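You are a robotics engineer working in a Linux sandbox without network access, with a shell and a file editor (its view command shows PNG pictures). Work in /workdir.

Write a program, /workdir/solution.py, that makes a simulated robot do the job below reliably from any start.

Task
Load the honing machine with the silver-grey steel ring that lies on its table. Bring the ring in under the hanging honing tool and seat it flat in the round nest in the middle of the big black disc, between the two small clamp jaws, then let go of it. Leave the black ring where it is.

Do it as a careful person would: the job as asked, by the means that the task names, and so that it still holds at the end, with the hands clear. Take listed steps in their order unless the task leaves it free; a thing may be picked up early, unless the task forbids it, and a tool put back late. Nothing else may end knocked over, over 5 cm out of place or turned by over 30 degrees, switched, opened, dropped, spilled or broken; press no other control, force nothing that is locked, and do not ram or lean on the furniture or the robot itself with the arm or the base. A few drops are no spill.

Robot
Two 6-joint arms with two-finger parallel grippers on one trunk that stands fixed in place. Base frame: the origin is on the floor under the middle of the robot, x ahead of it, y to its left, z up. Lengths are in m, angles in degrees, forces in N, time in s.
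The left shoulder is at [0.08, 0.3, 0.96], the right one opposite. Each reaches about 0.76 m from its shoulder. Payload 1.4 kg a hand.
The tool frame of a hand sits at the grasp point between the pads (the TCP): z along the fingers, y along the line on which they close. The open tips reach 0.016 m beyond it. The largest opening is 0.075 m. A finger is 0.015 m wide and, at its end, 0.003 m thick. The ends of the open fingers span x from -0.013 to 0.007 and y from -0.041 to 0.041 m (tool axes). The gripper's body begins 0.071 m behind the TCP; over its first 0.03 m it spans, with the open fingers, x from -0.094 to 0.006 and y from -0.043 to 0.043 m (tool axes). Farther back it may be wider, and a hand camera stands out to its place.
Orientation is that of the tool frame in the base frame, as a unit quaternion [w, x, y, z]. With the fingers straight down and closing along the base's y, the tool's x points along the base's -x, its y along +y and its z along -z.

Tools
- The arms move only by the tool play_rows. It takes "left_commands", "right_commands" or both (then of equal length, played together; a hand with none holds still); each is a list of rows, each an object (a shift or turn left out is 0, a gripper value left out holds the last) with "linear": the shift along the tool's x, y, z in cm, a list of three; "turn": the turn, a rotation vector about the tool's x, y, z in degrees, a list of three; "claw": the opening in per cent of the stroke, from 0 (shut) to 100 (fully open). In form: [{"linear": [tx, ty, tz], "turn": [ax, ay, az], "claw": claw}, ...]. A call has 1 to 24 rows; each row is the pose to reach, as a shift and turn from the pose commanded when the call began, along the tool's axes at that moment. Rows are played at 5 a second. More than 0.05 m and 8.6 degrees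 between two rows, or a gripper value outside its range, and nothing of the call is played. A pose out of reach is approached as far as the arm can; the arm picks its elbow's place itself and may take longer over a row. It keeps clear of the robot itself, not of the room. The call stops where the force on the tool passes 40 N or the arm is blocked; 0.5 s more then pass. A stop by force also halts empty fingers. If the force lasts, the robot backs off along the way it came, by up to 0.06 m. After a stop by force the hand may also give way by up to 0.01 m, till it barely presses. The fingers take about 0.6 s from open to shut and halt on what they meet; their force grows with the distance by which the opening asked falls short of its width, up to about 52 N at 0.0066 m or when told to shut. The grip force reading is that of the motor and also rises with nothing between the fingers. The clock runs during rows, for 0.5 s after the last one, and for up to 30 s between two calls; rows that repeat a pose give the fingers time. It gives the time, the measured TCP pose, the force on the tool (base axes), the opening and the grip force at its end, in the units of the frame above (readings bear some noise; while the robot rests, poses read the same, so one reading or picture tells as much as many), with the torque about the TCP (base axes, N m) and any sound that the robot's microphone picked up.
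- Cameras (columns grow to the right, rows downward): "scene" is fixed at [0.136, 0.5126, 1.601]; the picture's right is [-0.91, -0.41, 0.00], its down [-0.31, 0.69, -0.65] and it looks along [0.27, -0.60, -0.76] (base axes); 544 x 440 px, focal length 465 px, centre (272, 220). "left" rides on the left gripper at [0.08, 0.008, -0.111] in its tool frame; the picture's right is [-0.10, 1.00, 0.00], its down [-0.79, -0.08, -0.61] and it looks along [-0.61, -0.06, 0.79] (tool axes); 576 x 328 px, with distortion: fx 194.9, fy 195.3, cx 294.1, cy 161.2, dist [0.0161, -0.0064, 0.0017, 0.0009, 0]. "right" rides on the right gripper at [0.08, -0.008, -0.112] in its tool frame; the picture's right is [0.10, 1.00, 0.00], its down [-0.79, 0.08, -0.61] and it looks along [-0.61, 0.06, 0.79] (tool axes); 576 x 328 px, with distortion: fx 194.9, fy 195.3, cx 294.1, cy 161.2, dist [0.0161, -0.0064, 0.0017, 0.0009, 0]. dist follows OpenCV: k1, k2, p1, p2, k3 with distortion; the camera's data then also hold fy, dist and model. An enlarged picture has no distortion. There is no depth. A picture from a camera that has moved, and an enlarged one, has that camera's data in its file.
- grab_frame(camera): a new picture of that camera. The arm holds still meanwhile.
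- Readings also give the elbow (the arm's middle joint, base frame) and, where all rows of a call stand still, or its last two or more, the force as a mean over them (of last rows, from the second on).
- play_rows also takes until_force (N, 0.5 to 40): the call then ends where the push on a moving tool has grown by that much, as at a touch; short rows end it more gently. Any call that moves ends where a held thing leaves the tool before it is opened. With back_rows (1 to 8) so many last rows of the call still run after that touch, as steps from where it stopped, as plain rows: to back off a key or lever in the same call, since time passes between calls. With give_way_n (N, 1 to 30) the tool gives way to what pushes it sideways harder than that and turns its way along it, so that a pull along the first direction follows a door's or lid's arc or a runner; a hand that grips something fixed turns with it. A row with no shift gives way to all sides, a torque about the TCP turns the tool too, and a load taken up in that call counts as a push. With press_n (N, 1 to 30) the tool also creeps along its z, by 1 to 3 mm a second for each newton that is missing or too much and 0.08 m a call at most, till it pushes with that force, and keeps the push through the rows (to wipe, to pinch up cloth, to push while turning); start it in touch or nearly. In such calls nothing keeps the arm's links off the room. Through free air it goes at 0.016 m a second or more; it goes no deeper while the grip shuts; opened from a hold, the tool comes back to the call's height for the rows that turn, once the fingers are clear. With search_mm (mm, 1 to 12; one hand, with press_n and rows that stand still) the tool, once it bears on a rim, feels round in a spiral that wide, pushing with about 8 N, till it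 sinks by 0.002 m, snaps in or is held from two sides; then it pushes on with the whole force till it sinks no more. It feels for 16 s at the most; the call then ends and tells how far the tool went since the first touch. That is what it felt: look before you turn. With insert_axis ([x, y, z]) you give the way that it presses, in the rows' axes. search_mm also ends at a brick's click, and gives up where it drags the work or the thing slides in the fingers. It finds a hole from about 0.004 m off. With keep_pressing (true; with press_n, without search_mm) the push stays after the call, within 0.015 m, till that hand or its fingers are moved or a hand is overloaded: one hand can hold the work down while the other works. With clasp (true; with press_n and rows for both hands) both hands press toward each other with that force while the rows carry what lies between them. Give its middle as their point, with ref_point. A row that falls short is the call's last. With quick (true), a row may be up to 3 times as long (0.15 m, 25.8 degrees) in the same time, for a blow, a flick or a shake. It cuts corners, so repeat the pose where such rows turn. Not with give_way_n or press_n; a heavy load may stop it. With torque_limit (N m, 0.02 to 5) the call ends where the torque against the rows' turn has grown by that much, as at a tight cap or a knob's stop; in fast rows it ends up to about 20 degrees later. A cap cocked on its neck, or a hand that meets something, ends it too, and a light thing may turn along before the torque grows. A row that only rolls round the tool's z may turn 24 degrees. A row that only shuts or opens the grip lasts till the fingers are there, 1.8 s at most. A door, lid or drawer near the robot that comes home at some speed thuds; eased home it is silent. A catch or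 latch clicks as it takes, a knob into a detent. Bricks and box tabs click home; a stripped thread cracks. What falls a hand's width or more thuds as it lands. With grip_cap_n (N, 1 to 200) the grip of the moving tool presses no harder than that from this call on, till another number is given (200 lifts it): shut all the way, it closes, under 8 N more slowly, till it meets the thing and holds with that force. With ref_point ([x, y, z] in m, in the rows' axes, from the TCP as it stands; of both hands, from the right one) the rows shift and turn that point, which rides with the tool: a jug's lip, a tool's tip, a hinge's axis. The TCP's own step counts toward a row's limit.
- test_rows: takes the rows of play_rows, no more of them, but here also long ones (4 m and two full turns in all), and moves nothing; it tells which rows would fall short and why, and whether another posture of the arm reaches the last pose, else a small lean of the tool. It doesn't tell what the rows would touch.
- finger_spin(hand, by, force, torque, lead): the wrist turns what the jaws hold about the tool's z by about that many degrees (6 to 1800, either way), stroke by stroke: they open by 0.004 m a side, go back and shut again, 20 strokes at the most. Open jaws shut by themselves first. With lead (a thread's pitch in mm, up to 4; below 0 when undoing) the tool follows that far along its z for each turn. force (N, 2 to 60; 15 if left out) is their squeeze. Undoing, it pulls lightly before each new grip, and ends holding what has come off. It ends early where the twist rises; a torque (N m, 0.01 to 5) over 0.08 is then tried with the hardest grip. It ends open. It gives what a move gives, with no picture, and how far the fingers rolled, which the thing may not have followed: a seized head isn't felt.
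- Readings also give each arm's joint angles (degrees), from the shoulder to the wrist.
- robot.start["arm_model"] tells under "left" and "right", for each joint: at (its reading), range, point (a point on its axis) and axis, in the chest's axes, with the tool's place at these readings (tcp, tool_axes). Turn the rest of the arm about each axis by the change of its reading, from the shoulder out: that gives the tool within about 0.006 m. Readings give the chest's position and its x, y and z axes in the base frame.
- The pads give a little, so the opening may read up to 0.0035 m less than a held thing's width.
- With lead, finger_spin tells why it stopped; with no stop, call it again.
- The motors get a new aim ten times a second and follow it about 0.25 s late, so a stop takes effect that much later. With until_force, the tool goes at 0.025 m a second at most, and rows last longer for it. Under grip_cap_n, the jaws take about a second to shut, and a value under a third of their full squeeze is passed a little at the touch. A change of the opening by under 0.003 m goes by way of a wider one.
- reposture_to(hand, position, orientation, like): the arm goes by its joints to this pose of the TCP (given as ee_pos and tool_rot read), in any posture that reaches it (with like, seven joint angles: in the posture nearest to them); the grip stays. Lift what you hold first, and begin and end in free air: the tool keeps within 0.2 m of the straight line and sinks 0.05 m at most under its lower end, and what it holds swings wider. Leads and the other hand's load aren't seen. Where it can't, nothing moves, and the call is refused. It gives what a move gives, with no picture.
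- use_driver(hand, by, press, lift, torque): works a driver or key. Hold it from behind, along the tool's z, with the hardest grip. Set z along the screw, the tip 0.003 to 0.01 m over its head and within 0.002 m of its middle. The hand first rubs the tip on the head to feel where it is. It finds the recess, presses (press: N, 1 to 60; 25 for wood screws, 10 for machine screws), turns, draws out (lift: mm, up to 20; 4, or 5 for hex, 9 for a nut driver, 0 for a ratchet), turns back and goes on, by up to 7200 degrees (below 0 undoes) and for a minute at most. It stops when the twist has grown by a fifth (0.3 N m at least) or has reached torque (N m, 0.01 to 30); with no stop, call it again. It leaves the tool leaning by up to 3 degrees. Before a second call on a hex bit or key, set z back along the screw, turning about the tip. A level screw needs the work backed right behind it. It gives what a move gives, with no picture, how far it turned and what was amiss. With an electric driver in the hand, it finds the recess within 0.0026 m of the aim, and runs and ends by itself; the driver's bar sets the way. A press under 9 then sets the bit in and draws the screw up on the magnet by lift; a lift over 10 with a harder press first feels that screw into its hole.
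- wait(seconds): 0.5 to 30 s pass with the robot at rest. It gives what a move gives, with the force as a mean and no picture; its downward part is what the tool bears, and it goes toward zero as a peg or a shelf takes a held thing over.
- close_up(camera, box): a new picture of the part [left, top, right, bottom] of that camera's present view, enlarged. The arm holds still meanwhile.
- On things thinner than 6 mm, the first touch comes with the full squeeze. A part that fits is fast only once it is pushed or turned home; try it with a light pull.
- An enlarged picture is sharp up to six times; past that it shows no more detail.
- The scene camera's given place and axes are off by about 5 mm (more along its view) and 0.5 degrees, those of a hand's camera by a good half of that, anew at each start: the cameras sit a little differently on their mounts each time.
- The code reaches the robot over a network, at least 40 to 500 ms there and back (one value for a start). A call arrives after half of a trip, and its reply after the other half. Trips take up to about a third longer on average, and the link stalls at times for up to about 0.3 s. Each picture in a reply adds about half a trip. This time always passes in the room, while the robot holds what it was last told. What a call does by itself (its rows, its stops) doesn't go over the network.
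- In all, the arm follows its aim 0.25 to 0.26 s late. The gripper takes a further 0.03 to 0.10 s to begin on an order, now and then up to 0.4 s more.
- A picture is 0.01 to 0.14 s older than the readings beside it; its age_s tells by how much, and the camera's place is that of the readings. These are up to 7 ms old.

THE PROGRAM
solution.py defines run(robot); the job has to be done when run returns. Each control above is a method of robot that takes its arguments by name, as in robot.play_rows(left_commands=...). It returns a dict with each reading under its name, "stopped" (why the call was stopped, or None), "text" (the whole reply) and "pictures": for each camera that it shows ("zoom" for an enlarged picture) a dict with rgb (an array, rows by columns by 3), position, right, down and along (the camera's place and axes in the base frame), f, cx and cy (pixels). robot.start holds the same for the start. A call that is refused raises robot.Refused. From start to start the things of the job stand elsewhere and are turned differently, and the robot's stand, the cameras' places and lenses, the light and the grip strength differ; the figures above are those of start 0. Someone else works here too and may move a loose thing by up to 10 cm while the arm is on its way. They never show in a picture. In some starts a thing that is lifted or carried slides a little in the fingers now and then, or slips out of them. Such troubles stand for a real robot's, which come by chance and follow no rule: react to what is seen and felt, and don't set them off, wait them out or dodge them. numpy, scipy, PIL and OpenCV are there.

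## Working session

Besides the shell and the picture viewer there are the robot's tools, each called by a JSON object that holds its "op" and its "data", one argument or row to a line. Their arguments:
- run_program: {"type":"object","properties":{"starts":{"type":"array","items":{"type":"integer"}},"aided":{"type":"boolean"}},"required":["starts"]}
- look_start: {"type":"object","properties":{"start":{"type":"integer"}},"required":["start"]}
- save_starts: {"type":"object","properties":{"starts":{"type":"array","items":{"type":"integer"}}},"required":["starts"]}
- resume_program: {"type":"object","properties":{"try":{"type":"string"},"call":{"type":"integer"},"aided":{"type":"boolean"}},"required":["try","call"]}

Start 0 reads:
t: 0.0
left_ee_pos: [0.3068, 0.3019, 0.8863]
left_tool_rot: [0.003, -0.001, 1.0, 0.003]
left_wrist_force: [0.3, 0.6, 0.4]
left_torque: [0.04, -0.01, -0.03]
left_grip_width: 0.0749
left_gripper_force: 0.0
left_joint angles: [-0.2, 7.7, 0.0, 118.1, 53.8, 90.4, -0.2]
left_elbow: [0.1149, 0.2978, 1.2234]
right_ee_pos: [0.3971, -0.3008, 0.8855]
right_tool_rot: [0.001, 0.0, 1.0, 0.003]
right_wrist_force: [-0.6, 0.0, -1.2]
right_torque: [0.03, 0.0, 0.02]
right_grip_width: 0.0751
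right_gripper_force: 0.0
right_joint angles: [-0.3, 26.7, 0.0, 93.3, 60.0, 89.7, -0.3]
right_elbow: [0.2001, -0.3014, 1.1957]
chest position: [0.0, -0.0, 0.9602]
chest axes: [[1.0, 0.0, 0.0], [0.0, 1.0, 0.0], [0.0, 0.0, 1.0]]
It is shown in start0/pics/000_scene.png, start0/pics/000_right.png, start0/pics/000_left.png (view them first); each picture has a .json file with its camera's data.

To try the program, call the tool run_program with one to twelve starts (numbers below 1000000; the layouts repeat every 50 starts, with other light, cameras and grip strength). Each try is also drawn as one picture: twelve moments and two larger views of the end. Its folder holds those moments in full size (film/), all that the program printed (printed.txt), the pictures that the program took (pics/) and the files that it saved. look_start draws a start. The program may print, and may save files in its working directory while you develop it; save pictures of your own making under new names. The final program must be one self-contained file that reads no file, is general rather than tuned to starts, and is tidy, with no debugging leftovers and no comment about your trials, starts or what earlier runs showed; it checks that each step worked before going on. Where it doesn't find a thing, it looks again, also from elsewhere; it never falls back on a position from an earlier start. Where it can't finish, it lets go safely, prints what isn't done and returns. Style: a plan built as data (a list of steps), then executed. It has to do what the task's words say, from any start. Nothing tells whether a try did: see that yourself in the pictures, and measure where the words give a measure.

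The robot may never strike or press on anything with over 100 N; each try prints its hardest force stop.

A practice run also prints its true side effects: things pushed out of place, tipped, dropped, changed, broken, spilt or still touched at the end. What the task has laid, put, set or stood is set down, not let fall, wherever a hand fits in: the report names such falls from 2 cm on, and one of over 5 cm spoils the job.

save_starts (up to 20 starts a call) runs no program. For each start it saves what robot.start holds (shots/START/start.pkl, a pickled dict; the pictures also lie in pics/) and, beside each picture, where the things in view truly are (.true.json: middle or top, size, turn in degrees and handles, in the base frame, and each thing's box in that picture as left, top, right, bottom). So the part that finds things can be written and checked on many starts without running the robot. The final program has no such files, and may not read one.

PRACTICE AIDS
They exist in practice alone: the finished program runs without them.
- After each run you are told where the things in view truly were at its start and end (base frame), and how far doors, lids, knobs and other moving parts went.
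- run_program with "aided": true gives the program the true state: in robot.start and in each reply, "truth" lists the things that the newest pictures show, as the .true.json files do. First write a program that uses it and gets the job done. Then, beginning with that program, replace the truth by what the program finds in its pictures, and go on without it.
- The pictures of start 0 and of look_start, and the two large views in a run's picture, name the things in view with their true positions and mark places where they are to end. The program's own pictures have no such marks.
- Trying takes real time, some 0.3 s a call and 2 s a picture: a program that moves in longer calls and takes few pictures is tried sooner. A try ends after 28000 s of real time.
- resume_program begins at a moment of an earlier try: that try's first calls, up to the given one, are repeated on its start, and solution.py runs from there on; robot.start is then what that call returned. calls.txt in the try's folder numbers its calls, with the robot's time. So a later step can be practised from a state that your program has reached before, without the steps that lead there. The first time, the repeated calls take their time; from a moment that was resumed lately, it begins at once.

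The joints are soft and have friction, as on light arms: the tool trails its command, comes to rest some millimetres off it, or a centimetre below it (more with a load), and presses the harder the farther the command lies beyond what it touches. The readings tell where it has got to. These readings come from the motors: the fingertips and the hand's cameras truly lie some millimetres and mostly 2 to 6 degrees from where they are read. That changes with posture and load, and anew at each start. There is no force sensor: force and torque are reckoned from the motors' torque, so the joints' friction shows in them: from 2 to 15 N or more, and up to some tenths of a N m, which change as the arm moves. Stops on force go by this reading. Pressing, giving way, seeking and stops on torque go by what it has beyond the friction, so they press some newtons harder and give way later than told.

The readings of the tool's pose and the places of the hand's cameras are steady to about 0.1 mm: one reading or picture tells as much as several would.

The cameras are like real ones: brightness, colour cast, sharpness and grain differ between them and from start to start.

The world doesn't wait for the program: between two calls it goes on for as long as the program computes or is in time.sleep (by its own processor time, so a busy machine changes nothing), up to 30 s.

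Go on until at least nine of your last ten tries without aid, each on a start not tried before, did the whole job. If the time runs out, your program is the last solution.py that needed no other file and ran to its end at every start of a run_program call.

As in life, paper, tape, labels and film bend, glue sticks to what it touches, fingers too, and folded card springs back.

```bash
cd /workdir; ls -laR . | head -50; cat start0/pics/*.json
```

```text
.:
total 16
drwxr-xr-x  4 agent agent 4096 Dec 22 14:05 .
drwxr-xr-x 22 root  root  4096 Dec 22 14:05 ..
drwxr-xr-x  2 agent agent 4096 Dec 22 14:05 pics
drwxr-xr-x  3 agent agent 4096 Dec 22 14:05 start0

./pics:
total 8
drwxr-xr-x 2 agent agent 4096 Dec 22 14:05 .
drwxr-xr-x 4 agent agent 4096 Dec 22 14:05 ..

./start0:
total 12
drwxr-xr-x 3 agent agent 4096 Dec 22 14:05 .
drwxr-xr-x 4 agent agent 4096 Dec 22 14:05 ..
drwxr-xr-x 2 agent agent 4096 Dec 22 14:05 pics

./start0/pics:
total 840
drwxr-xr-x 2 agent agent   4096 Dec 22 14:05 .
drwxr-xr-x 3 agent agent   4096 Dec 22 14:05 ..
-rw-r--r-- 1 agent agent    276 Jan  1  1970 000_left.json
-rw-r--r-- 1 agent agent 235700 Jan  1  1970 000_left.png
-rw-r--r-- 1 agent agent    276 Jan  1  1970 000_right.json
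-rw-r--r-- 1 agent agent 233400 Jan  1  1970 000_right.png
-rw-r--r-- 1 agent agent    192 Jan  1  1970 000_scene.json
-rw-r--r-- 1 agent agent 365360 Jan  1  1970 000_scene.png
{"position": [0.2265, 0.3089, 0.9968], "right": [0.097, 0.9953, 0.0068], "down": [0.7832, -0.0806, 0.6166], "along": [0.6142, -0.0544, -0.7872], "f": 194.9, "cx": 294.1, "cy": 161.2, "fy": 195.3, "dist": [0.0161, -0.0064, 0.0017, 0.0009, 0], "model": "radial", "age_s": 0.076}{"position": [0.3171, -0.3098, 0.997], "right": [-0.0978, 0.9952, 0.0054], "down": [0.7857, 0.0738, 0.6142], "along": [0.6109, 0.0643, -0.7891], "f": 194.9, "cx": 294.1, "cy": 161.2, "fy": 195.3, "dist": [0.0161, -0.0064, 0.0017, 0.0009, 0], "model": "radial", "age_s": 0.089}{"position": [0.136, 0.5126, 1.601], "right": [-0.9121, -0.4099, 0.0], "down": [-0.31, 0.69, -0.654], "along": [0.2681, -0.5966, -0.7565], "f": 465.2, "cx": 272.0, "cy": 220.0, "age_s": 0.083}
```

View /workdir/start0/pics/000_scene.png

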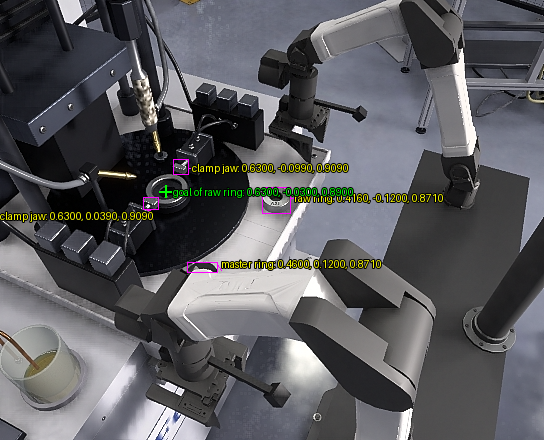

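View /workdir/start0/pics/000_right.png

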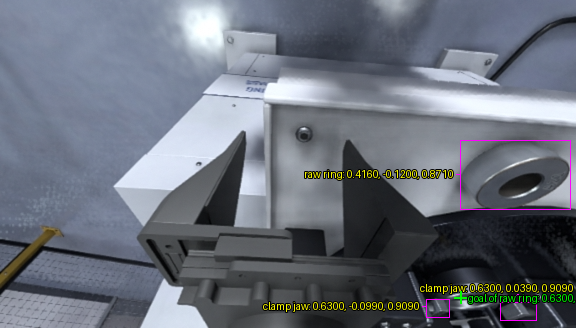

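View /workdir/start0/pics/000_left.png

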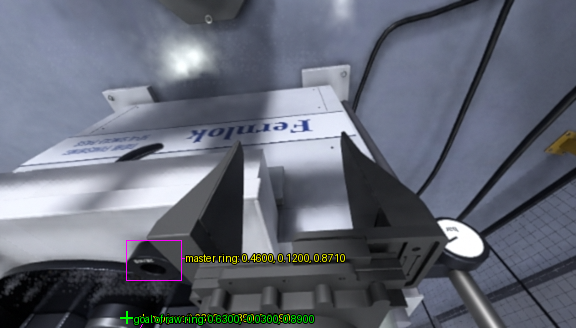

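{"op": "save_starts", "data": {
  "starts": [0,1,2,3,4,5,6,7,8,9,10,11,12,13,14,15,16,17,18,19]
}}

```text
shots/0: start.pkl, pics/000_scene.true.json, pics/000_right.true.json, pics/000_left.true.json
shots/1: start.pkl, pics/000_scene.true.json, pics/000_right.true.json, pics/000_left.true.json
shots/2: start.pkl, pics/000_scene.true.json, pics/000_right.true.json, pics/000_left.true.json
shots/3: start.pkl, pics/000_scene.true.json, pics/000_right.true.json, pics/000_left.true.json
shots/4: start.pkl, pics/000_scene.true.json, pics/000_right.true.json, pics/000_left.true.json
shots/5: start.pkl, pics/000_scene.true.json, pics/000_right.true.json, pics/000_left.true.json
shots/6: start.pkl, pics/000_scene.true.json, pics/000_right.true.json, pics/000_left.true.json
shots/7: start.pkl, pics/000_scene.true.json, pics/000_right.true.json, pics/000_left.true.json
shots/8: start.pkl, pics/000_scene.true.json, pics/000_right.true.json, pics/000_left.true.json
shots/9: start.pkl, pics/000_scene.true.json, pics/000_right.true.json, pics/000_left.true.json
shots/10: start.pkl, pics/000_scene.true.json, pics/000_right.true.json, pics/000_left.true.json
shots/11: start.pkl, pics/000_scene.true.json, pics/000_right.true.json, pics/000_left.true.json
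shots/12: start.pkl, pics/000_scene.true.json, pics/000_right.true.json, pics/000_left.true.json
shots/13: start.pkl, pics/000_scene.true.json, pics/000_right.true.json, pics/000_left.true.json
shots/14: start.pkl, pics/000_scene.true.json, pics/000_right.true.json, pics/000_left.true.json
shots/15: start.pkl, pics/000_scene.true.json, pics/000_right.true.json, pics/000_left.true.json
shots/16: start.pkl, pics/000_scene.true.json, pics/000_right.true.json, pics/000_left.true.json
shots/17: start.pkl, pics/000_scene.true.json, pics/000_right.true.json, pics/000_left.true.json
shots/18: start.pkl, pics/000_scene.true.json, pics/000_right.true.json, pics/000_left.true.json
shots/19: start.pkl, pics/000_scene.true.json, pics/000_right.true.json, pics/000_left.true.json
```

{"op": "look_start", "data": {
  "start": 1
}}

```text
t: 0.0
left_ee_pos: [0.3068, 0.3002, 0.8855]
left_tool_rot: [0.003, 0.001, 1.0, -0.004]
left_wrist_force: [0.0, -0.1, 0.4]
left_torque: [0.02, -0.01, -0.03]
left_grip_width: 0.0749
left_gripper_force: 0.0
left_joint angles: [-0.3, 7.8, 0.0, 118.2, 53.6, 89.5, -0.4]
left_elbow: [0.1136, 0.2986, 1.2214]
right_ee_pos: [0.3977, -0.301, 0.8854]
right_tool_rot: [0.002, 0.0, 1.0, 0.003]
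right_wrist_force: [-0.2, -0.6, 0.1]
right_torque: [0.02, 0.01, 0.0]
right_grip_width: 0.0748
right_gripper_force: 0.0
right_joint angles: [-0.3, 26.7, 0.0, 93.2, 59.9, 89.7, -0.3]
right_elbow: [0.1986, -0.304, 1.1962]
chest position: [0.0001, 0.0002, 0.96]
chest axes: [[1.0, 0.0, 0.0], [0.0, 1.0, 0.0], [0.0, 0.0, 1.0]]
pictures: runs/002_start1/pics/000_scene.png, runs/002_start1/pics/000_right.png, runs/002_start1/pics/000_left.png
```

```bash
cd /workdir; ls shots/0 shots/0/pics; cat shots/0/pics/*.true.json; python3 -c "
import pickle
d=pickle.load(open('shots/0/start.pkl','rb'))
for k,v in d.items():
    if k=='pictures':
        for c,p in v.items(): print(c,{a:(b.shape if hasattr(b,'shape') else b) for a,b in p.items()})
    else: print(k,repr(v))
"; nproc; free -g; python3 -V; pip list 2>/dev/null
```

```text
shots/0:
pics
start.pkl

shots/0/pics:
000_left.json
000_left.png
000_left.true.json
000_right.json
000_right.png
000_right.true.json
000_scene.json
000_scene.png
000_scene.true.json
{"time_s": 0.0, "things": [{"name": "raw ring", "centre": [0.416, -0.12, 0.871], "size": [0.06, 0.06, 0.022], "yaw": -159.0, "tilt": 0, "foot_top_z": [0.86, 0.882]}, {"name": "honing nest", "top": [0.63, -0.03, 0.89], "size": [0.064, 0.064], "yaw": -90.0}, {"name": "master ring", "centre": [0.46, 0.12, 0.871], "size": [0.06, 0.06, 0.022], "yaw": -90.0, "tilt": 0, "foot_top_z": [0.86, 0.882], "box": [126, 240, 181, 280]}, {"name": "clamp jaw", "centre": [0.63, -0.099, 0.909], "moves": "slides", "axis": [0.0, 1.0, 0.0], "now": -0.0, "shut_open": [0.0, 0.022]}, {"name": "clamp jaw", "centre": [0.63, 0.039, 0.909], "moves": "slides", "axis": [0.0, -1.0, 0.0], "now": -0.0, "shut_open": [0.0, 0.022], "box": [137, 332, 148, 334]}]}{"time_s": 0.0, "things": [{"name": "raw ring", "centre":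 [0.416, -0.12, 0.871], "size": [0.06, 0.06, 0.022], "yaw": -159.0, "tilt": 0, "foot_top_z": [0.86, 0.882], "box": [460, 140, 570, 209]}, {"name": "honing nest", "top": [0.63, -0.03, 0.89], "size": [0.064, 0.064], "yaw": -90.0}, {"name": "master ring", "centre": [0.46, 0.12, 0.871], "size": [0.06, 0.06, 0.022], "yaw": -90.0, "tilt": 0, "foot_top_z": [0.86, 0.882]}, {"name": "clamp jaw", "centre": [0.63, -0.099, 0.909], "moves": "slides", "axis": [0.0, 1.0, 0.0], "now": -0.0, "shut_open": [0.0, 0.022], "box": [426, 299, 449, 317]}, {"name": "clamp jaw", "centre": [0.63, 0.039, 0.909], "moves": "slides", "axis": [0.0, -1.0, 0.0], "now": -0.0, "shut_open": [0.0, 0.022], "box": [500, 302, 536, 320]}]}{"time_s": 0.0, "things": [{"name": "raw ring", "centre": [0.416, -0.12, 0.871], "size": [0.06, 0.06, 0.022], "yaw": -159.0, "tilt": 0, "foot_top_z": [0.86, 0.882], "box": [262, 187, 290, 213]}, {"name": "honing nest", "top": [0.63, -0.03, 0.89], "size": [0.064, 0.064], "yaw": -90.0}, {"name": "master ring", "centre": [0.46, 0.12, 0.871], "size": [0.06, 0.06, 0.022], "yaw": -90.0, "tilt": 0, "foot_top_z": [0.86, 0.882], "box": [187, 262, 217, 272]}, {"name": "clamp jaw", "centre": [0.63, -0.099, 0.909], "moves": "slides", "axis": [0.0, 1.0, 0.0], "now": -0.0, "shut_open": [0.0, 0.022], "box": [173, 159, 188, 174]}, {"name": "clamp jaw", "centre": [0.63, 0.039, 0.909], "moves": "slides", "axis": [0.0, -1.0, 0.0], "now": -0.0, "shut_open": [0.0, 0.022], "box": [143, 197, 158, 209]}]}stopped None
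text 't: 0.0\nleft_ee_pos: [0.3068, 0.3019, 0.8863]\nleft_tool_rot: [0.003, -0.001, 1.0, 0.003]\nleft_wrist_force: [0.3, 0.6, 0.4]\nleft_torque: [0.04, -0.01, -0.03]\nleft_grip_width: 0.0749\nleft_gripper_force: 0.0\nleft_joint angles: [-0.2, 7.7, 0.0, 118.1, 53.8, 90.4, -0.2]\nleft_elbow: [0.1149, 0.2978, 1.2234]\nright_ee_pos: [0.3971, -0.3008, 0.8855]\nright_tool_rot: [0.001, 0.0, 1.0, 0.003]\nright_wrist_force: [-0.6, 0.0, -1.2]\nright_torque: [0.03, 0.0, 0.02]\nright_grip_width: 0.0751\nright_gripper_force: 0.0\nright_joint angles: [-0.3, 26.7, 0.0, 93.3, 60.0, 89.7, -0.3]\nright_elbow: [0.2001, -0.3014, 1.1957]\nchest position: [0.0, -0.0, 0.9602]\nchest axes: [[1.0, 0.0, 0.0], [0.0, 1.0, 0.0], [0.0, 0.0, 1.0]]'
t 0.0
left_ee_pos [0.3068, 0.3019, 0.8863]
left_tool_rot [0.003, -0.001, 1.0, 0.003]
left_wrist_force [0.3, 0.6, 0.4]
left_torque [0.04, -0.01, -0.03]
left_grip_width 0.0749
left_gripper_force 0.0
left_joint angles [-0.2, 7.7, 0.0, 118.1, 53.8, 90.4, -0.2]
left_elbow [0.1149, 0.2978, 1.2234]
right_ee_pos [0.3971, -0.3008, 0.8855]
right_tool_rot [0.001, 0.0, 1.0, 0.003]
right_wrist_force [-0.6, 0.0, -1.2]
right_torque [0.03, 0.0, 0.02]
right_grip_width 0.0751
right_gripper_force 0.0
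right_joint angles [-0.3, 26.7, 0.0, 93.3, 60.0, 89.7, -0.3]
right_elbow [0.2001, -0.3014, 1.1957]
chest position [0.0, -0.0, 0.9602]
chest axes [[1.0, 0.0, 0.0], [0.0, 1.0, 0.0], [0.0, 0.0, 1.0]]
scene {'position': (3,), 'right': (3,), 'down': (3,), 'along': (3,), 'f': 465.2, 'cx': 272.0, 'cy': 220.0, 'age_s': 0.083, 'rgb': (440, 544, 3)}
right {'position': (3,), 'right': (3,), 'down': (3,), 'along': (3,), 'f': 194.9, 'cx': 294.1, 'cy': 161.2, 'fy': 195.3, 'dist': (5,), 'model': 'radial', 'age_s': 0.089, 'rgb': (328, 576, 3)}
left {'position': (3,), 'right': (3,), 'down': (3,), 'along': (3,), 'f': 194.9, 'cx': 294.1, 'cy': 161.2, 'fy': 195.3, 'dist': (5,), 'model': 'radial', 'age_s': 0.076, 'rgb': (328, 576, 3)}
arm_model {'left': {'at': [-0.24, 7.74, 0.0, 118.11, 53.8, 90.35, -0.19], 'range': [[-148.0, 173.0], [-88.0, 118.0], [0.0, 0.0], [2.0, 175.0], [-88.0, 88.0], [2.0, 178.0], [-118.0, 118.0]], 'point': [[0.06, 0.3, -0.0409], [0.08, 0.3001, 0.0], [0.08, 0.3001, 0.0], [0.1156, 0.3002, 0.2616], [0.3493, 0.3012, 0.1668], [0.3892, 0.3014, 0.093], [0.35, 0.3014, 0.0575]], 'axis': [[0.0, 0.0, -1.0], [-0.0042, 1.0, 0.0], [0.0, 0.0, 0.0], [-0.0042, 1.0, 0.0], [-0.0042, 1.0, 0.0], [1.0, 0.0042, 0.0061], [-0.0061, -0.0061, 1.0]], 'slides': [False, False, False, False, False, False, False], 'tcp': [0.3068, 0.3022, -0.0738], 'tool_axes': [[-1.0, -0.001, -0.0061], [-0.001, 1.0, 0.0061], [0.0061, 0.0061, -1.0]]}, 'right': {'at': [-0.27, 26.66, 0.0, 93.27, 59.98, 89.69, -0.31], 'range': [[-148.0, 173.0], [-88.0, 118.0], [0.0, 0.0], [2.0, 175.0], [-88.0, 88.0], [2.0, 178.0], [-118.0, 118.0]], 'point': [[0.06, -0.3, -0.0409], [0.08, -0.3001, 0.0], [0.08, -0.3001, 0.0], [0.1985, -0.3006, 0.2359], [0.4407, -0.3017, 0.1657], [0.4803, -0.302, 0.0918], [0.4409, -0.3016, 0.0564]], 'axis':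 [[0.0, 0.0, 1.0], [0.0046, 1.0, 0.0], [0.0, 0.0, 0.0], [0.0046, 1.0, 0.0], [0.0046, 1.0, 0.0], [-1.0, 0.0046, -0.0016], [0.0017, 0.0054, -1.0]], 'slides': [False, False, False, False, False, False, False], 'tcp': [0.3971, -0.3009, -0.0747], 'tool_axes': [[-1.0, -0.0008, -0.0017], [-0.0008, 1.0, 0.0054], [0.0017, 0.0054, -1.0]]}}
2
               total        used        free      shared  buff/cache   available
Mem:               3           0           3           0           0           3
Swap:              0           0           0
Python 3.13.15
```

{"op": "save_starts", "data": {
  "starts": [20,21,22,23,24,25,26,27,28,29]
}}

```text
shots/20: start.pkl, pics/000_scene.true.json, pics/000_right.true.json, pics/000_left.true.json
shots/21: start.pkl, pics/000_scene.true.json, pics/000_right.true.json, pics/000_left.true.json
shots/22: start.pkl, pics/000_scene.true.json, pics/000_right.true.json, pics/000_left.true.json
shots/23: start.pkl, pics/000_scene.true.json, pics/000_right.true.json, pics/000_left.true.json
shots/24: start.pkl, pics/000_scene.true.json, pics/000_right.true.json, pics/000_left.true.json
shots/25: start.pkl, pics/000_scene.true.json, pics/000_right.true.json, pics/000_left.true.json
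shots/26: start.pkl, pics/000_scene.true.json, pics/000_right.true.json, pics/000_left.true.json
shots/27: start.pkl, pics/000_scene.true.json, pics/000_right.true.json, pics/000_left.true.json
shots/28: start.pkl, pics/000_scene.true.json, pics/000_right.true.json, pics/000_left.true.json
shots/29: start.pkl, pics/000_scene.true.json, pics/000_right.true.json, pics/000_left.true.json
```

```bash
cd /workdir; python3 -c "
import pickle,json,numpy as np
from PIL import Image
for s in range(30):
    d=pickle.load(open(f'shots/{s}/start.pkl','rb'))
    t=json.load(open(f'shots/{s}/pics/000_scene.true.json'))['things']
    o=[]
    for x in t:
        o.append((x['name'][:6],x.get('centre',x.get('top')),x.get('yaw'),x.get('size') if x['name']=='raw ring' else ''))
    p=d['pictures']['scene']
    print(s,*[f'{a} {b} {c} {e}' for a,b,c,e in o],sep=' | ')
    print('    ',d['left_ee_pos'],d['right_ee_pos'],p['position'],p['along'],p['f'],d['chest position'])
ims=[pickle.load(open(f'shots/{s}/start.pkl','rb'))['pictures']['scene']['rgb'] for s in range(12)]
Image.fromarray(np.vstack([np.hstack(ims[i*4:i*4+4]) for i in range(3)])).save('m1.png')
Image.fromarray(ims[0]).crop((60,40,360,300)).resize((1200,1040),Image.BICUBIC).save('m2.png')
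"; python3 -c "import cv2,scipy,numpy;print(cv2.__version__,scipy.__version__,numpy.__version__)"; python3 -c "import matplotlib"
```

```text
0 | raw ri [0.416, -0.12, 0.871] -159.0 [0.06, 0.06, 0.022] | honing [0.63, -0.03, 0.89] -90.0  | master [0.46, 0.12, 0.871] -90.0  | clamp  [0.63, -0.099, 0.909] None  | clamp  [0.63, 0.039, 0.909] None 
     [0.3068, 0.3019, 0.8863] [0.3971, -0.3008, 0.8855] [0.136  0.5126 1.601 ] [ 0.2681 -0.5966 -0.7565] 465.2 [0.0, -0.0, 0.9602]
1 | raw ri [0.439, -0.102, 0.871] -89.0 [0.06, 0.06, 0.022] | honing [0.63, -0.03, 0.89] -90.0  | master [0.46, 0.128, 0.871] -90.0  | clamp  [0.63, -0.099, 0.909] None  | clamp  [0.63, 0.039, 0.909] None 
     [0.3068, 0.3002, 0.8855] [0.3977, -0.301, 0.8854] [0.8636 0.4362 1.5635] [-0.4912 -0.5793 -0.6505] 604.4 [0.0001, 0.0002, 0.96]
2 | raw ri [0.478, -0.021, 0.871] -47.0 [0.06, 0.06, 0.022] | honing [0.68, 0.02, 0.89] -90.0  | master [0.486, 0.137, 0.871] -90.0  | clamp  [0.68, 0.089, 0.909] None  | clamp  [0.68, -0.049, 0.909] None 
     [0.3967, 0.3016, 0.8865] [0.3985, -0.3001, 0.8854] [0.1147 0.5776 1.9684] [ 0.2702 -0.4648 -0.8432] 604.4 [0.0001, 0.0001, 0.9599]
3 | raw ri [0.485, -0.117, 0.871] 38.0 [0.06, 0.06, 0.022] | honing [0.68, -0.03, 0.89] -90.0  | master [0.488, 0.087, 0.871] -90.0  | clamp  [0.68, -0.099, 0.909] None  | clamp  [0.68, 0.039, 0.909] None 
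     [0.3982, 0.3003, 0.8858] [0.3945, -0.3034, 0.8845] [ 0.8777 -0.5752  1.427 ] [-0.5093  0.6647 -0.5467] 604.4 [-0.0, -0.0001, 0.9601]
4 | raw ri [0.426, -0.125, 0.871] 7.0 [0.06, 0.06, 0.022] | honing [0.63, -0.03, 0.89] -90.0  | master [0.46, 0.116, 0.871] -90.0  | clamp  [0.63, -0.099, 0.909] None  | clamp  [0.63, 0.039, 0.909] None 
     [0.3059, 0.3003, 0.8862] [0.3996, -0.3029, 0.8854] [0.6638 0.6115 1.5079] [-0.2665 -0.7796 -0.5667] 604.4 [-0.0001, -0.0002, 0.9599]
5 | raw ri [0.472, -0.062, 0.871] 150.0 [0.06, 0.06, 0.022] | honing [0.68, 0.02, 0.89] -90.0  | master [0.479, 0.137, 0.871] -90.0  | clamp  [0.68, 0.089, 0.909] None  | clamp  [0.68, -0.049, 0.909] None 
     [0.3974, 0.2975, 0.8857] [0.3974, -0.2998, 0.885] [0.6649 0.5055 1.6208] [-0.2201 -0.6352 -0.7403] 604.4 [-0.0001, -0.0, 0.9599]
6 | raw ri [0.52, -0.045, 0.871] -157.0 [0.06, 0.06, 0.022] | honing [0.73, 0.02, 0.89] -90.0  | master [0.526, 0.137, 0.871] -90.0  | clamp  [0.73, 0.089, 0.909] None  | clamp  [0.73, -0.049, 0.909] None 
     [0.3939, 0.3002, 0.8884] [0.3974, -0.3018, 0.883] [-0.188   0.8509  2.143 ] [ 0.4173 -0.5331 -0.736 ] 604.4 [0.0002, 0.0, 0.96]
7 | raw ri [0.421, -0.128, 0.871] 87.0 [0.06, 0.06, 0.022] | honing [0.63, -0.03, 0.89] -90.0  | master [0.444, 0.087, 0.871] -90.0  | clamp  [0.63, -0.099, 0.909] None  | clamp  [0.63, 0.039, 0.909] None 
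     [0.3987, 0.2999, 0.886] [0.3986, -0.2991, 0.8858] [ 0.6756 -0.5296  1.5647] [-0.3218  0.6241 -0.712 ] 604.4 [-0.0001, -0.0, 0.9598]
8 | raw ri [0.467, -0.096, 0.871] -90.0 [0.06, 0.06, 0.022] | honing [0.68, -0.03, 0.89] -90.0  | master [0.51, 0.087, 0.871] -90.0  | clamp  [0.68, -0.099, 0.909] None  | clamp  [0.68, 0.039, 0.909] None 
     [0.3975, 0.303, 0.886] [0.3974, -0.3027, 0.8849] [0.214  0.5914 1.5153] [ 0.2509 -0.7018 -0.6667] 479.1 [-0.0, 0.0, 0.9598]
9 | raw ri [0.472, -0.065, 0.871] 138.0 [0.06, 0.06, 0.022] | honing [0.68, 0.02, 0.89] -90.0  | master [0.51, 0.154, 0.871] -90.0  | clamp  [0.68, 0.089, 0.909] None  | clamp  [0.68, -0.049, 0.909] None 
     [0.4007, 0.2982, 0.8881] [0.3985, -0.2998, 0.8854] [0.2601 0.5652 1.5603] [ 0.2144 -0.6496 -0.7295] 505.2 [0.0001, -0.0001, 0.96]
10 | raw ri [0.472, -0.057, 0.871] -65.0 [0.06, 0.06, 0.022] | honing [0.68, 0.02, 0.89] -90.0  | master [0.474, 0.137, 0.871] -90.0  | clamp  [0.68, 0.089, 0.909] None  | clamp  [0.68, -0.049, 0.909] None 
     [0.3931, 0.3011, 0.8896] [0.3967, -0.3006, 0.8852] [ 0.176  -0.3651  1.6889] [ 0.3714  0.5103 -0.7757] 604.4 [0.0001, 0.0, 0.9599]
11 | raw ri [0.517, -0.044, 0.871] 15.0 [0.06, 0.06, 0.022] | honing [0.73, 0.02, 0.89] -90.0  | master [0.56, 0.177, 0.871] -90.0  | clamp  [0.73, 0.089, 0.909] None  | clamp  [0.73, -0.049, 0.909] None 
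     [0.3961, 0.2979, 0.8868] [0.3966, -0.2994, 0.8841] [0.2018 0.4414 1.6425] [ 0.3202 -0.504  -0.8022] 482.8 [-0.0001, -0.0001, 0.96]
12 | raw ri [0.521, 0.004, 0.871] -40.0 [0.06, 0.06, 0.022] | honing [0.73, 0.07, 0.89] -90.0  | master [0.56, 0.226, 0.871] -90.0  | clamp  [0.73, 0.139, 0.909] None  | clamp  [0.73, 0.001, 0.909] None 
     [0.3981, 0.3003, 0.886] [0.3986, -0.3008, 0.885] [0.1763 0.6762 1.9202] [ 0.261  -0.5211 -0.8126] 604.4 [0.0, -0.0001, 0.9598]
13 | raw ri [0.515, -0.027, 0.871] 62.0 [0.06, 0.06, 0.022] | honing [0.73, 0.02, 0.89] -90.0  | master [0.533, 0.137, 0.871] -90.0  | clamp  [0.73, 0.089, 0.909] None  | clamp  [0.73, -0.049, 0.909] None 
     [0.3934, 0.2992, 0.8913] [0.3968, -0.2997, 0.8848] [ 0.8741 -0.5898  1.4596] [-0.4392  0.6876 -0.5781] 604.4 [-0.0, 0.0001, 0.96]
14 | raw ri [0.456, 0.031, 0.871] -86.0 [0.06, 0.06, 0.022] | honing [0.68, 0.07, 0.89] -90.0  | master [0.473, 0.187, 0.871] -90.0  | clamp  [0.68, 0.139, 0.909] None  | clamp  [0.68, 0.001, 0.909] None 
     [0.4001, 0.3014, 0.887] [0.3996, -0.3032, 0.8848] [0.0685 0.5562 1.9654] [ 0.3148 -0.4406 -0.8407] 604.4 [0.0001, -0.0, 0.9601]
15 | raw ri [0.5, -0.09, 0.871] 165.0 [0.06, 0.06, 0.022] | honing [0.73, -0.03, 0.89] -90.0  | master [0.525, 0.087, 0.871] -90.0  | clamp  [0.73, -0.099, 0.909] None  | clamp  [0.73, 0.039, 0.909] None 
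     [0.397, 0.2975, 0.8851] [0.3971, -0.2997, 0.8842] [0.0604 1.1007 2.0444] [ 0.2557 -0.6877 -0.6795] 604.4 [0.0003, 0.0001, 0.9599]
16 | raw ri [0.525, -0.048, 0.871] -160.0 [0.06, 0.06, 0.022] | honing [0.73, 0.02, 0.89] -90.0  | master [0.56, 0.165, 0.871] -90.0  | clamp  [0.73, 0.089, 0.909] None  | clamp  [0.73, -0.049, 0.909] None 
     [0.3974, 0.2973, 0.8848] [0.3969, -0.301, 0.8844] [0.2895 0.4978 1.6361] [ 0.2273 -0.5475 -0.8053] 498.9 [-0.0001, 0.0001, 0.9601]
17 | raw ri [0.474, -0.006, 0.871] -88.0 [0.06, 0.06, 0.022] | honing [0.68, 0.07, 0.89] -90.0  | master [0.478, 0.187, 0.871] -90.0  | clamp  [0.68, 0.139, 0.909] None  | clamp  [0.68, 0.001, 0.909] None 
     [0.3972, 0.2972, 0.8849] [0.3989, -0.3011, 0.8846] [0.1487 0.6106 1.9558] [ 0.247  -0.4751 -0.8446] 604.4 [-0.0002, -0.0001, 0.9601]
18 | raw ri [0.518, -0.056, 0.871] -101.0 [0.06, 0.06, 0.022] | honing [0.73, 0.02, 0.89] -90.0  | master [0.56, 0.174, 0.871] -90.0  | clamp  [0.73, 0.089, 0.909] None  | clamp  [0.73, -0.049, 0.909] None 
     [0.3986, 0.2971, 0.8845] [0.3998, -0.3005, 0.8843] [0.2288 0.541  1.566 ] [ 0.2944 -0.6201 -0.7272] 485.6 [-0.0001, -0.0001, 0.96]
19 | raw ri [0.486, -0.088, 0.871] 3.0 [0.06, 0.06, 0.022] | honing [0.68, -0.03, 0.89] -90.0  | master [0.494, 0.087, 0.871] -90.0  | clamp  [0.68, -0.099, 0.909] None  | clamp  [0.68, 0.039, 0.909] None 
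     [0.3968, 0.2973, 0.8853] [0.3948, -0.3026, 0.8848] [ 0.1363 -0.6415  1.9356] [ 0.2691  0.5048 -0.8202] 604.4 [0.0, -0.0001, 0.9599]
20 | raw ri [0.478, -0.067, 0.871] 92.0 [0.06, 0.06, 0.022] | honing [0.68, 0.02, 0.89] -90.0  | master [0.51, 0.173, 0.871] -90.0  | clamp  [0.68, 0.089, 0.909] None  | clamp  [0.68, -0.049, 0.909] None 
     [0.397, 0.3009, 0.8854] [0.3973, -0.2996, 0.8845] [ 0.0687 -0.3548  1.6315] [ 0.4997  0.5086 -0.7012] 604.4 [-0.0001, -0.0002, 0.9599]
21 | raw ri [0.469, -0.078, 0.871] 33.0 [0.06, 0.06, 0.022] | honing [0.68, -0.03, 0.89] -90.0  | master [0.51, 0.129, 0.871] -90.0  | clamp  [0.68, -0.099, 0.909] None  | clamp  [0.68, 0.039, 0.909] None 
     [0.3981, 0.3007, 0.8859] [0.3941, -0.3023, 0.8846] [0.0264 0.5596 1.9438] [ 0.3328 -0.482  -0.8105] 604.4 [-0.0, 0.0003, 0.9601]
22 | raw ri [0.469, -0.068, 0.871] -141.0 [0.06, 0.06, 0.022] | honing [0.68, 0.02, 0.89] -90.0  | clamp  [0.68, 0.089, 0.909] None  | clamp  [0.68, -0.049, 0.909] None 
     [0.3968, 0.2997, 0.8856] [0.3941, -0.3008, 0.8853] [0.1621 0.4891 1.5923] [ 0.3178 -0.577  -0.7524] 495.6 [0.0003, -0.0, 0.9603]
23 | raw ri [0.474, -0.066, 0.871] -128.0 [0.06, 0.06, 0.022] | honing [0.68, 0.02, 0.89] -90.0  | master [0.51, 0.173, 0.871] -90.0  | clamp  [0.68, 0.089, 0.909] None  | clamp  [0.68, -0.049, 0.909] None 
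     [0.397, 0.2997, 0.8856] [0.3974, -0.2994, 0.8846] [0.2341 0.5044 1.6113] [ 0.2388 -0.5753 -0.7823] 503.3 [0.0002, 0.0001, 0.9599]
24 | raw ri [0.492, -0.07, 0.871] -100.0 [0.06, 0.06, 0.022] | honing [0.68, 0.02, 0.89] -90.0  | master [0.51, 0.157, 0.871] -90.0  | clamp  [0.68, 0.089, 0.909] None  | clamp  [0.68, -0.049, 0.909] None 
     [0.3969, 0.3006, 0.8853] [0.3973, -0.3011, 0.8847] [ 0.1876 -0.4165  1.6604] [ 0.3615  0.5635 -0.7428] 604.4 [-0.0001, 0.0001, 0.96]
25 | raw ri [0.464, -0.043, 0.871] 37.0 [0.06, 0.06, 0.022] | honing [0.68, 0.02, 0.89] -90.0  | master [0.475, 0.137, 0.871] -90.0  | clamp  [0.68, 0.089, 0.909] None  | clamp  [0.68, -0.049, 0.909] None 
     [0.3972, 0.2994, 0.8859] [0.3973, -0.2995, 0.8853] [0.6509 0.6241 1.4962] [-0.2129 -0.7787 -0.5901] 604.4 [0.0, -0.0, 0.96]
26 | raw ri [0.429, -0.124, 0.871] 103.0 [0.06, 0.06, 0.022] | honing [0.63, -0.03, 0.89] -90.0  | master [0.429, 0.087, 0.871] -90.0  | clamp  [0.63, -0.099, 0.909] None  | clamp  [0.63, 0.039, 0.909] None 
     [0.3974, 0.3006, 0.8864] [0.3982, -0.3007, 0.8854] [0.7038 0.5584 1.5244] [-0.3141 -0.7334 -0.6029] 604.4 [-0.0001, 0.0001, 0.9602]
27 | raw ri [0.529, 0.002, 0.871] -147.0 [0.06, 0.06, 0.022] | honing [0.73, 0.07, 0.89] -90.0  | master [0.56, 0.229, 0.871] -90.0  | clamp  [0.73, 0.139, 0.909] None  | clamp  [0.73, 0.001, 0.909] None 
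     [0.3969, 0.3003, 0.8853] [0.3971, -0.303, 0.8846] [0.1059 0.6805 1.8878] [ 0.3231 -0.5329 -0.7821] 604.4 [-0.0002, 0.0001, 0.9601]
28 | raw ri [0.479, -0.047, 0.871] 168.0 [0.06, 0.06, 0.022] | honing [0.68, 0.02, 0.89] -90.0  | clamp  [0.68, 0.089, 0.909] None  | clamp  [0.68, -0.049, 0.909] None 
     [0.3979, 0.2989, 0.8854] [0.3971, -0.3018, 0.8845] [0.3545 0.5726 1.5836] [ 0.1178 -0.6358 -0.7628] 523.8 [0.0, -0.0002, 0.96]
29 | raw ri [0.47, -0.027, 0.871] 96.0 [0.06, 0.06, 0.022] | honing [0.68, 0.02, 0.89] -90.0  | master [0.51, 0.169, 0.871] -90.0  | clamp  [0.68, 0.089, 0.909] None  | clamp  [0.68, -0.049, 0.909] None 
     [0.3935, 0.2999, 0.8893] [0.3972, -0.2996, 0.8844] [ 0.2851 -0.5536  1.5842] [ 0.1803  0.6354 -0.7508] 489.1 [-0.0001, -0.0002, 0.9599]
4.12.0 1.16.1 2.3.5Traceback (most recent call last):
  File "<string>", line 1, in <module>
    import matplotlib
ModuleNotFoundError: No module named 'matplotlib'
```

View /workdir/m1.png

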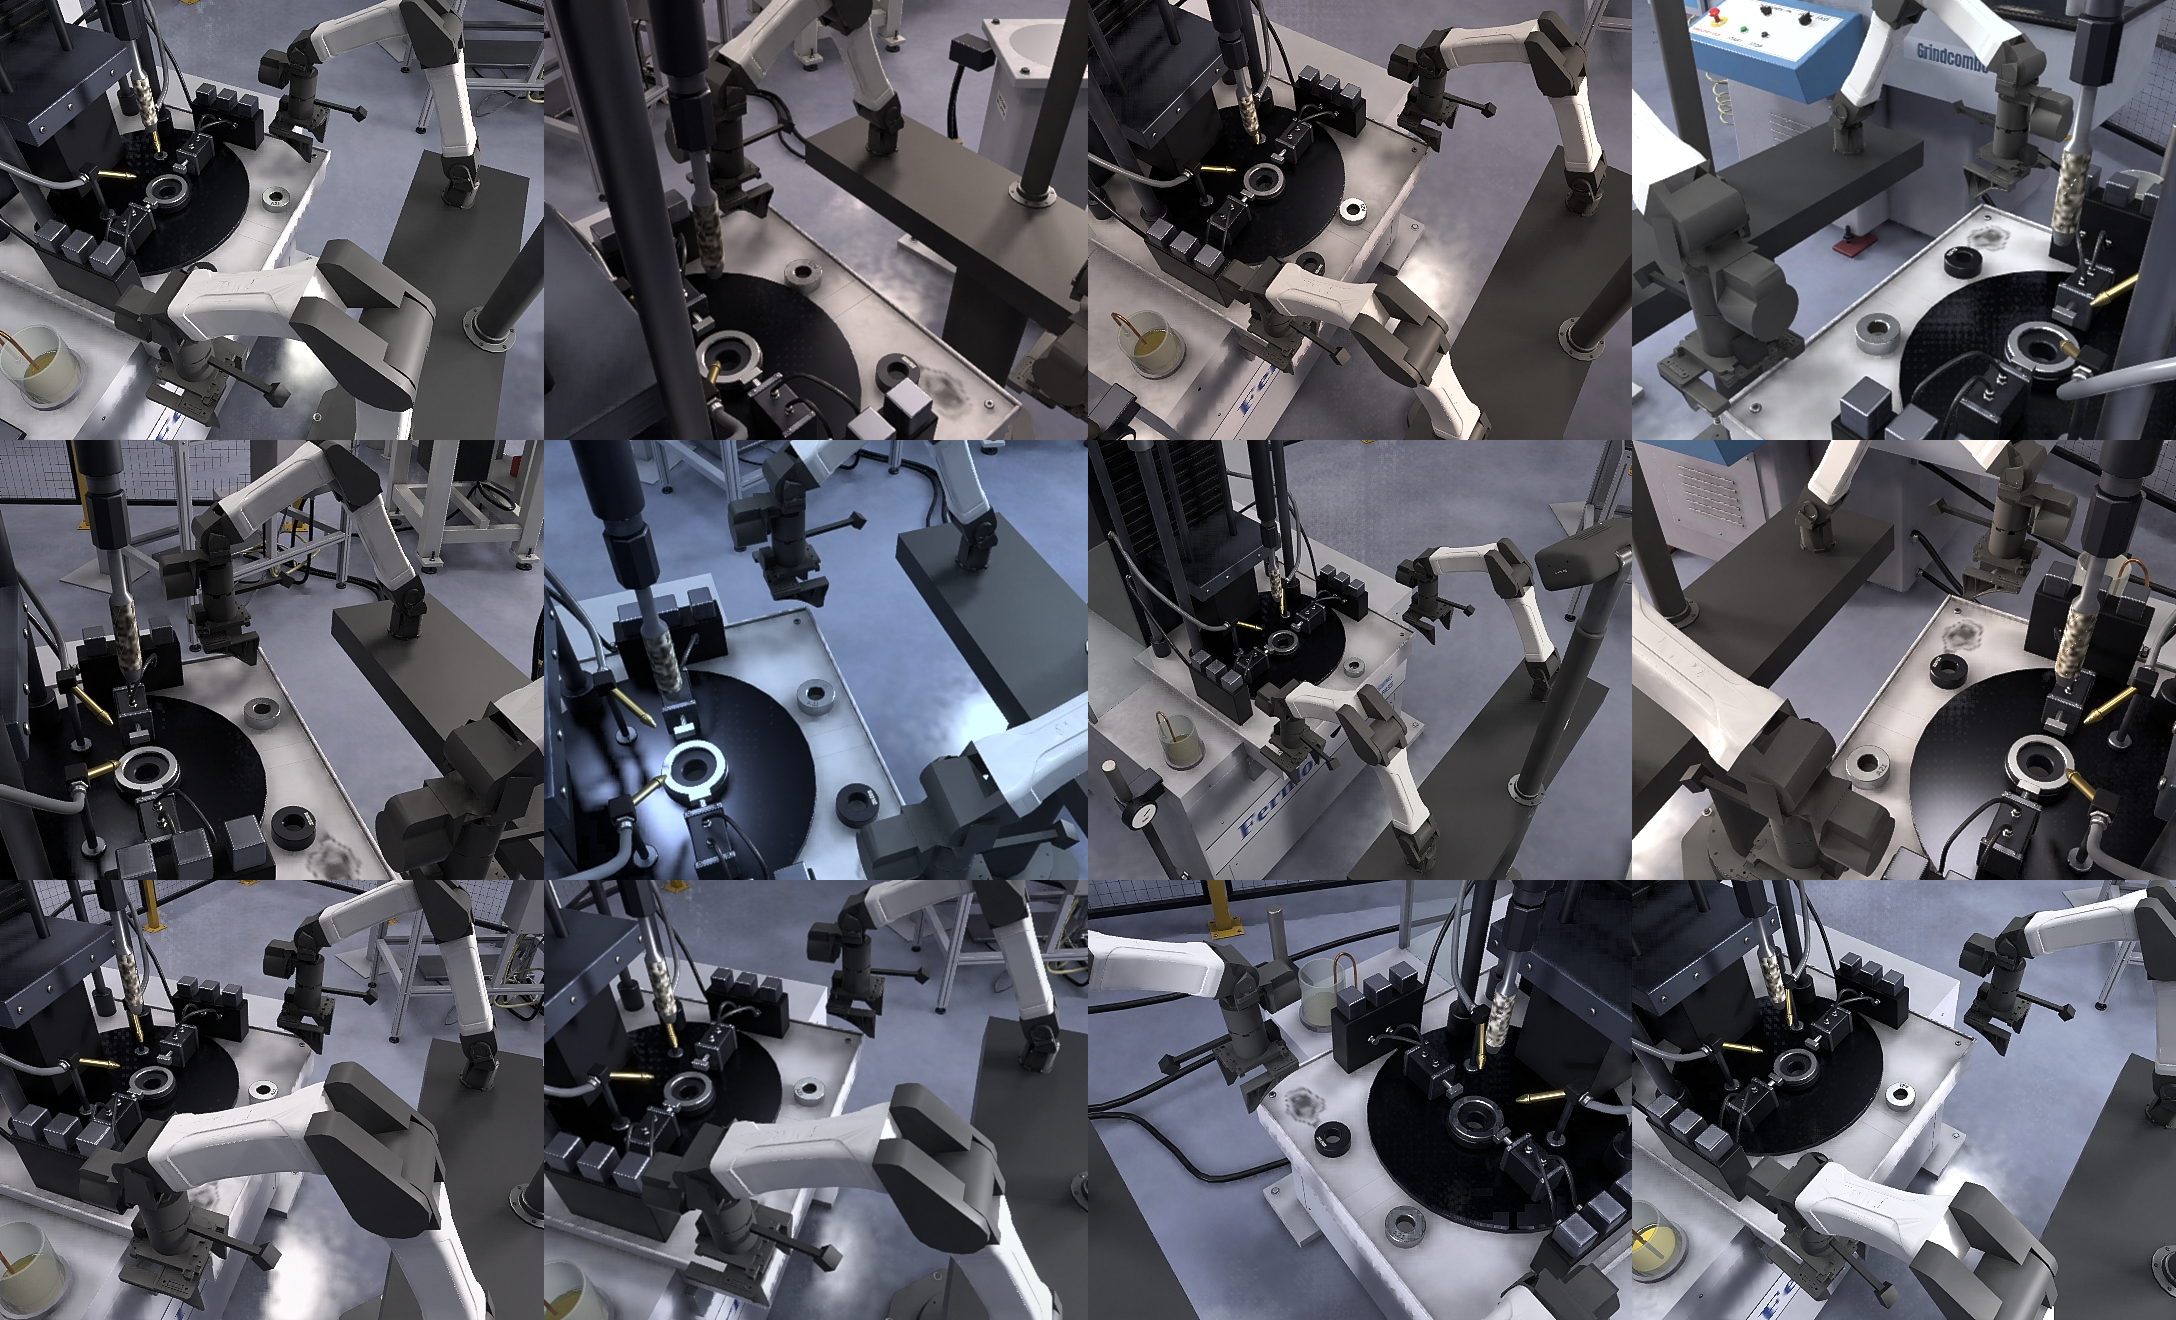

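View /workdir/m2.png

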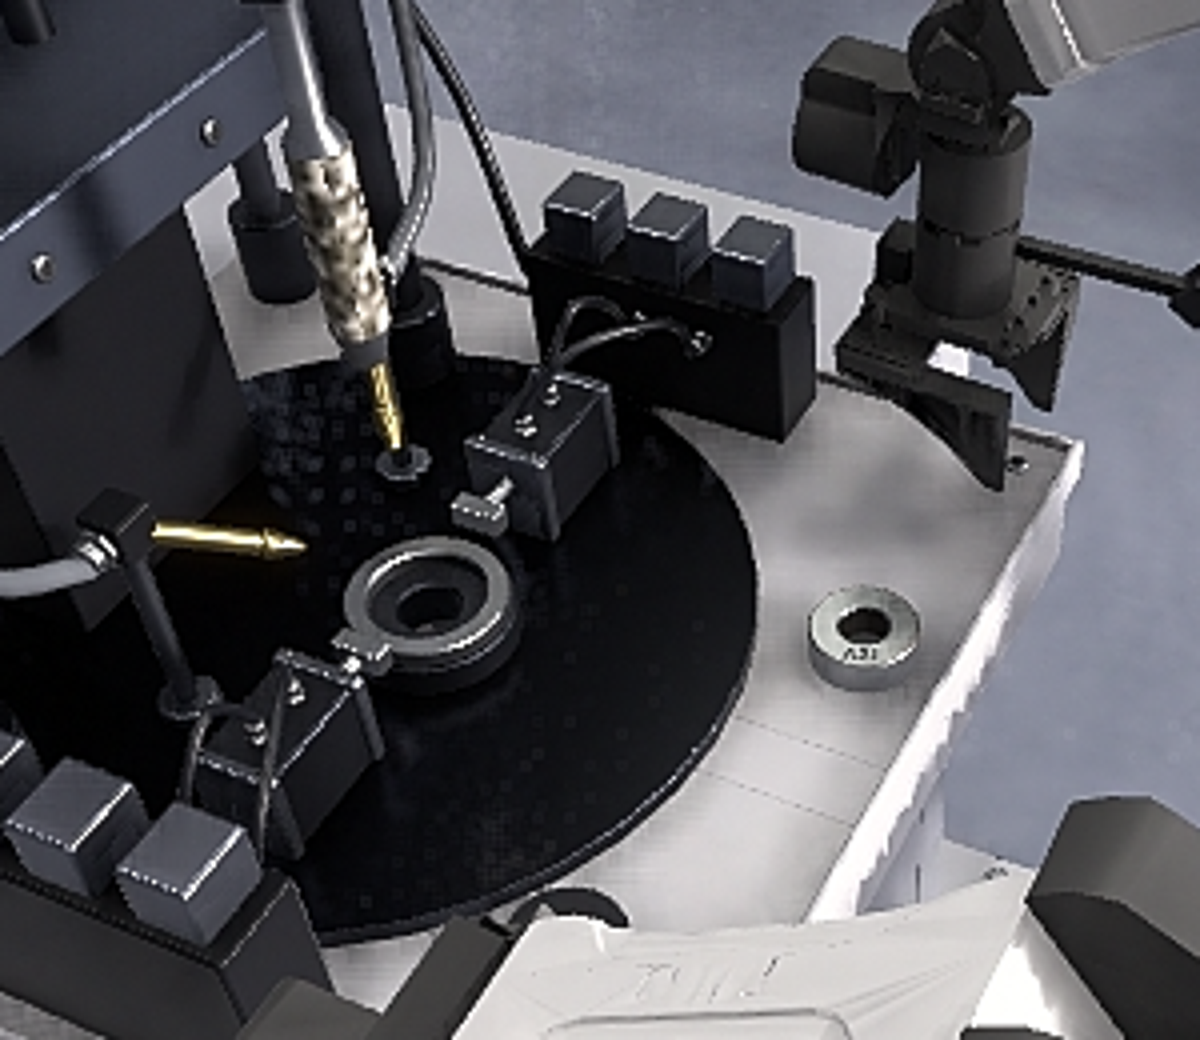

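```bash
cd /workdir; cat > solution.py <<'EOF'
import numpy as np, pickle
def proj(p, X):
    d = np.array(X) - p['position']
    z = d @ p['along']
    return np.array([p['cx'] + p['f'] * (d @ p['right']) / z, p['cy'] + p['f'] * (d @ p['down']) / z]), z
def run(robot):
    s = robot.start
    print(s['truth'])
    T = {t['name']: t for t in s['truth']}
    n = np.array(T['honing nest']['top']); r = np.array(T['raw ring']['centre'])
    p = s['pictures']['scene']
    out = []
    for X, half in ((n, 0.085), (n + [0, 0, 0.09], 0.16), (r, 0.06)):
        c, z = proj(p, X); h = half * p['f'] / z
        box = [max(0, c[0] - h), max(0, c[1] - h), min(543, c[0] + h), min(439, c[1] + h)]
        try:
            o = robot.close_up(camera='scene', box=[int(b) for b in box])
        except robot.Refused as e:
            print(e); continue
        print(box, o['text'], {k: (v.shape if k == 'rgb' else v) for k, v in o['pictures']['zoom'].items()})
        out.append(o)
    pickle.dump((s, out), open('data.pkl', 'wb'))
EOF
```

```text
(no output)
```

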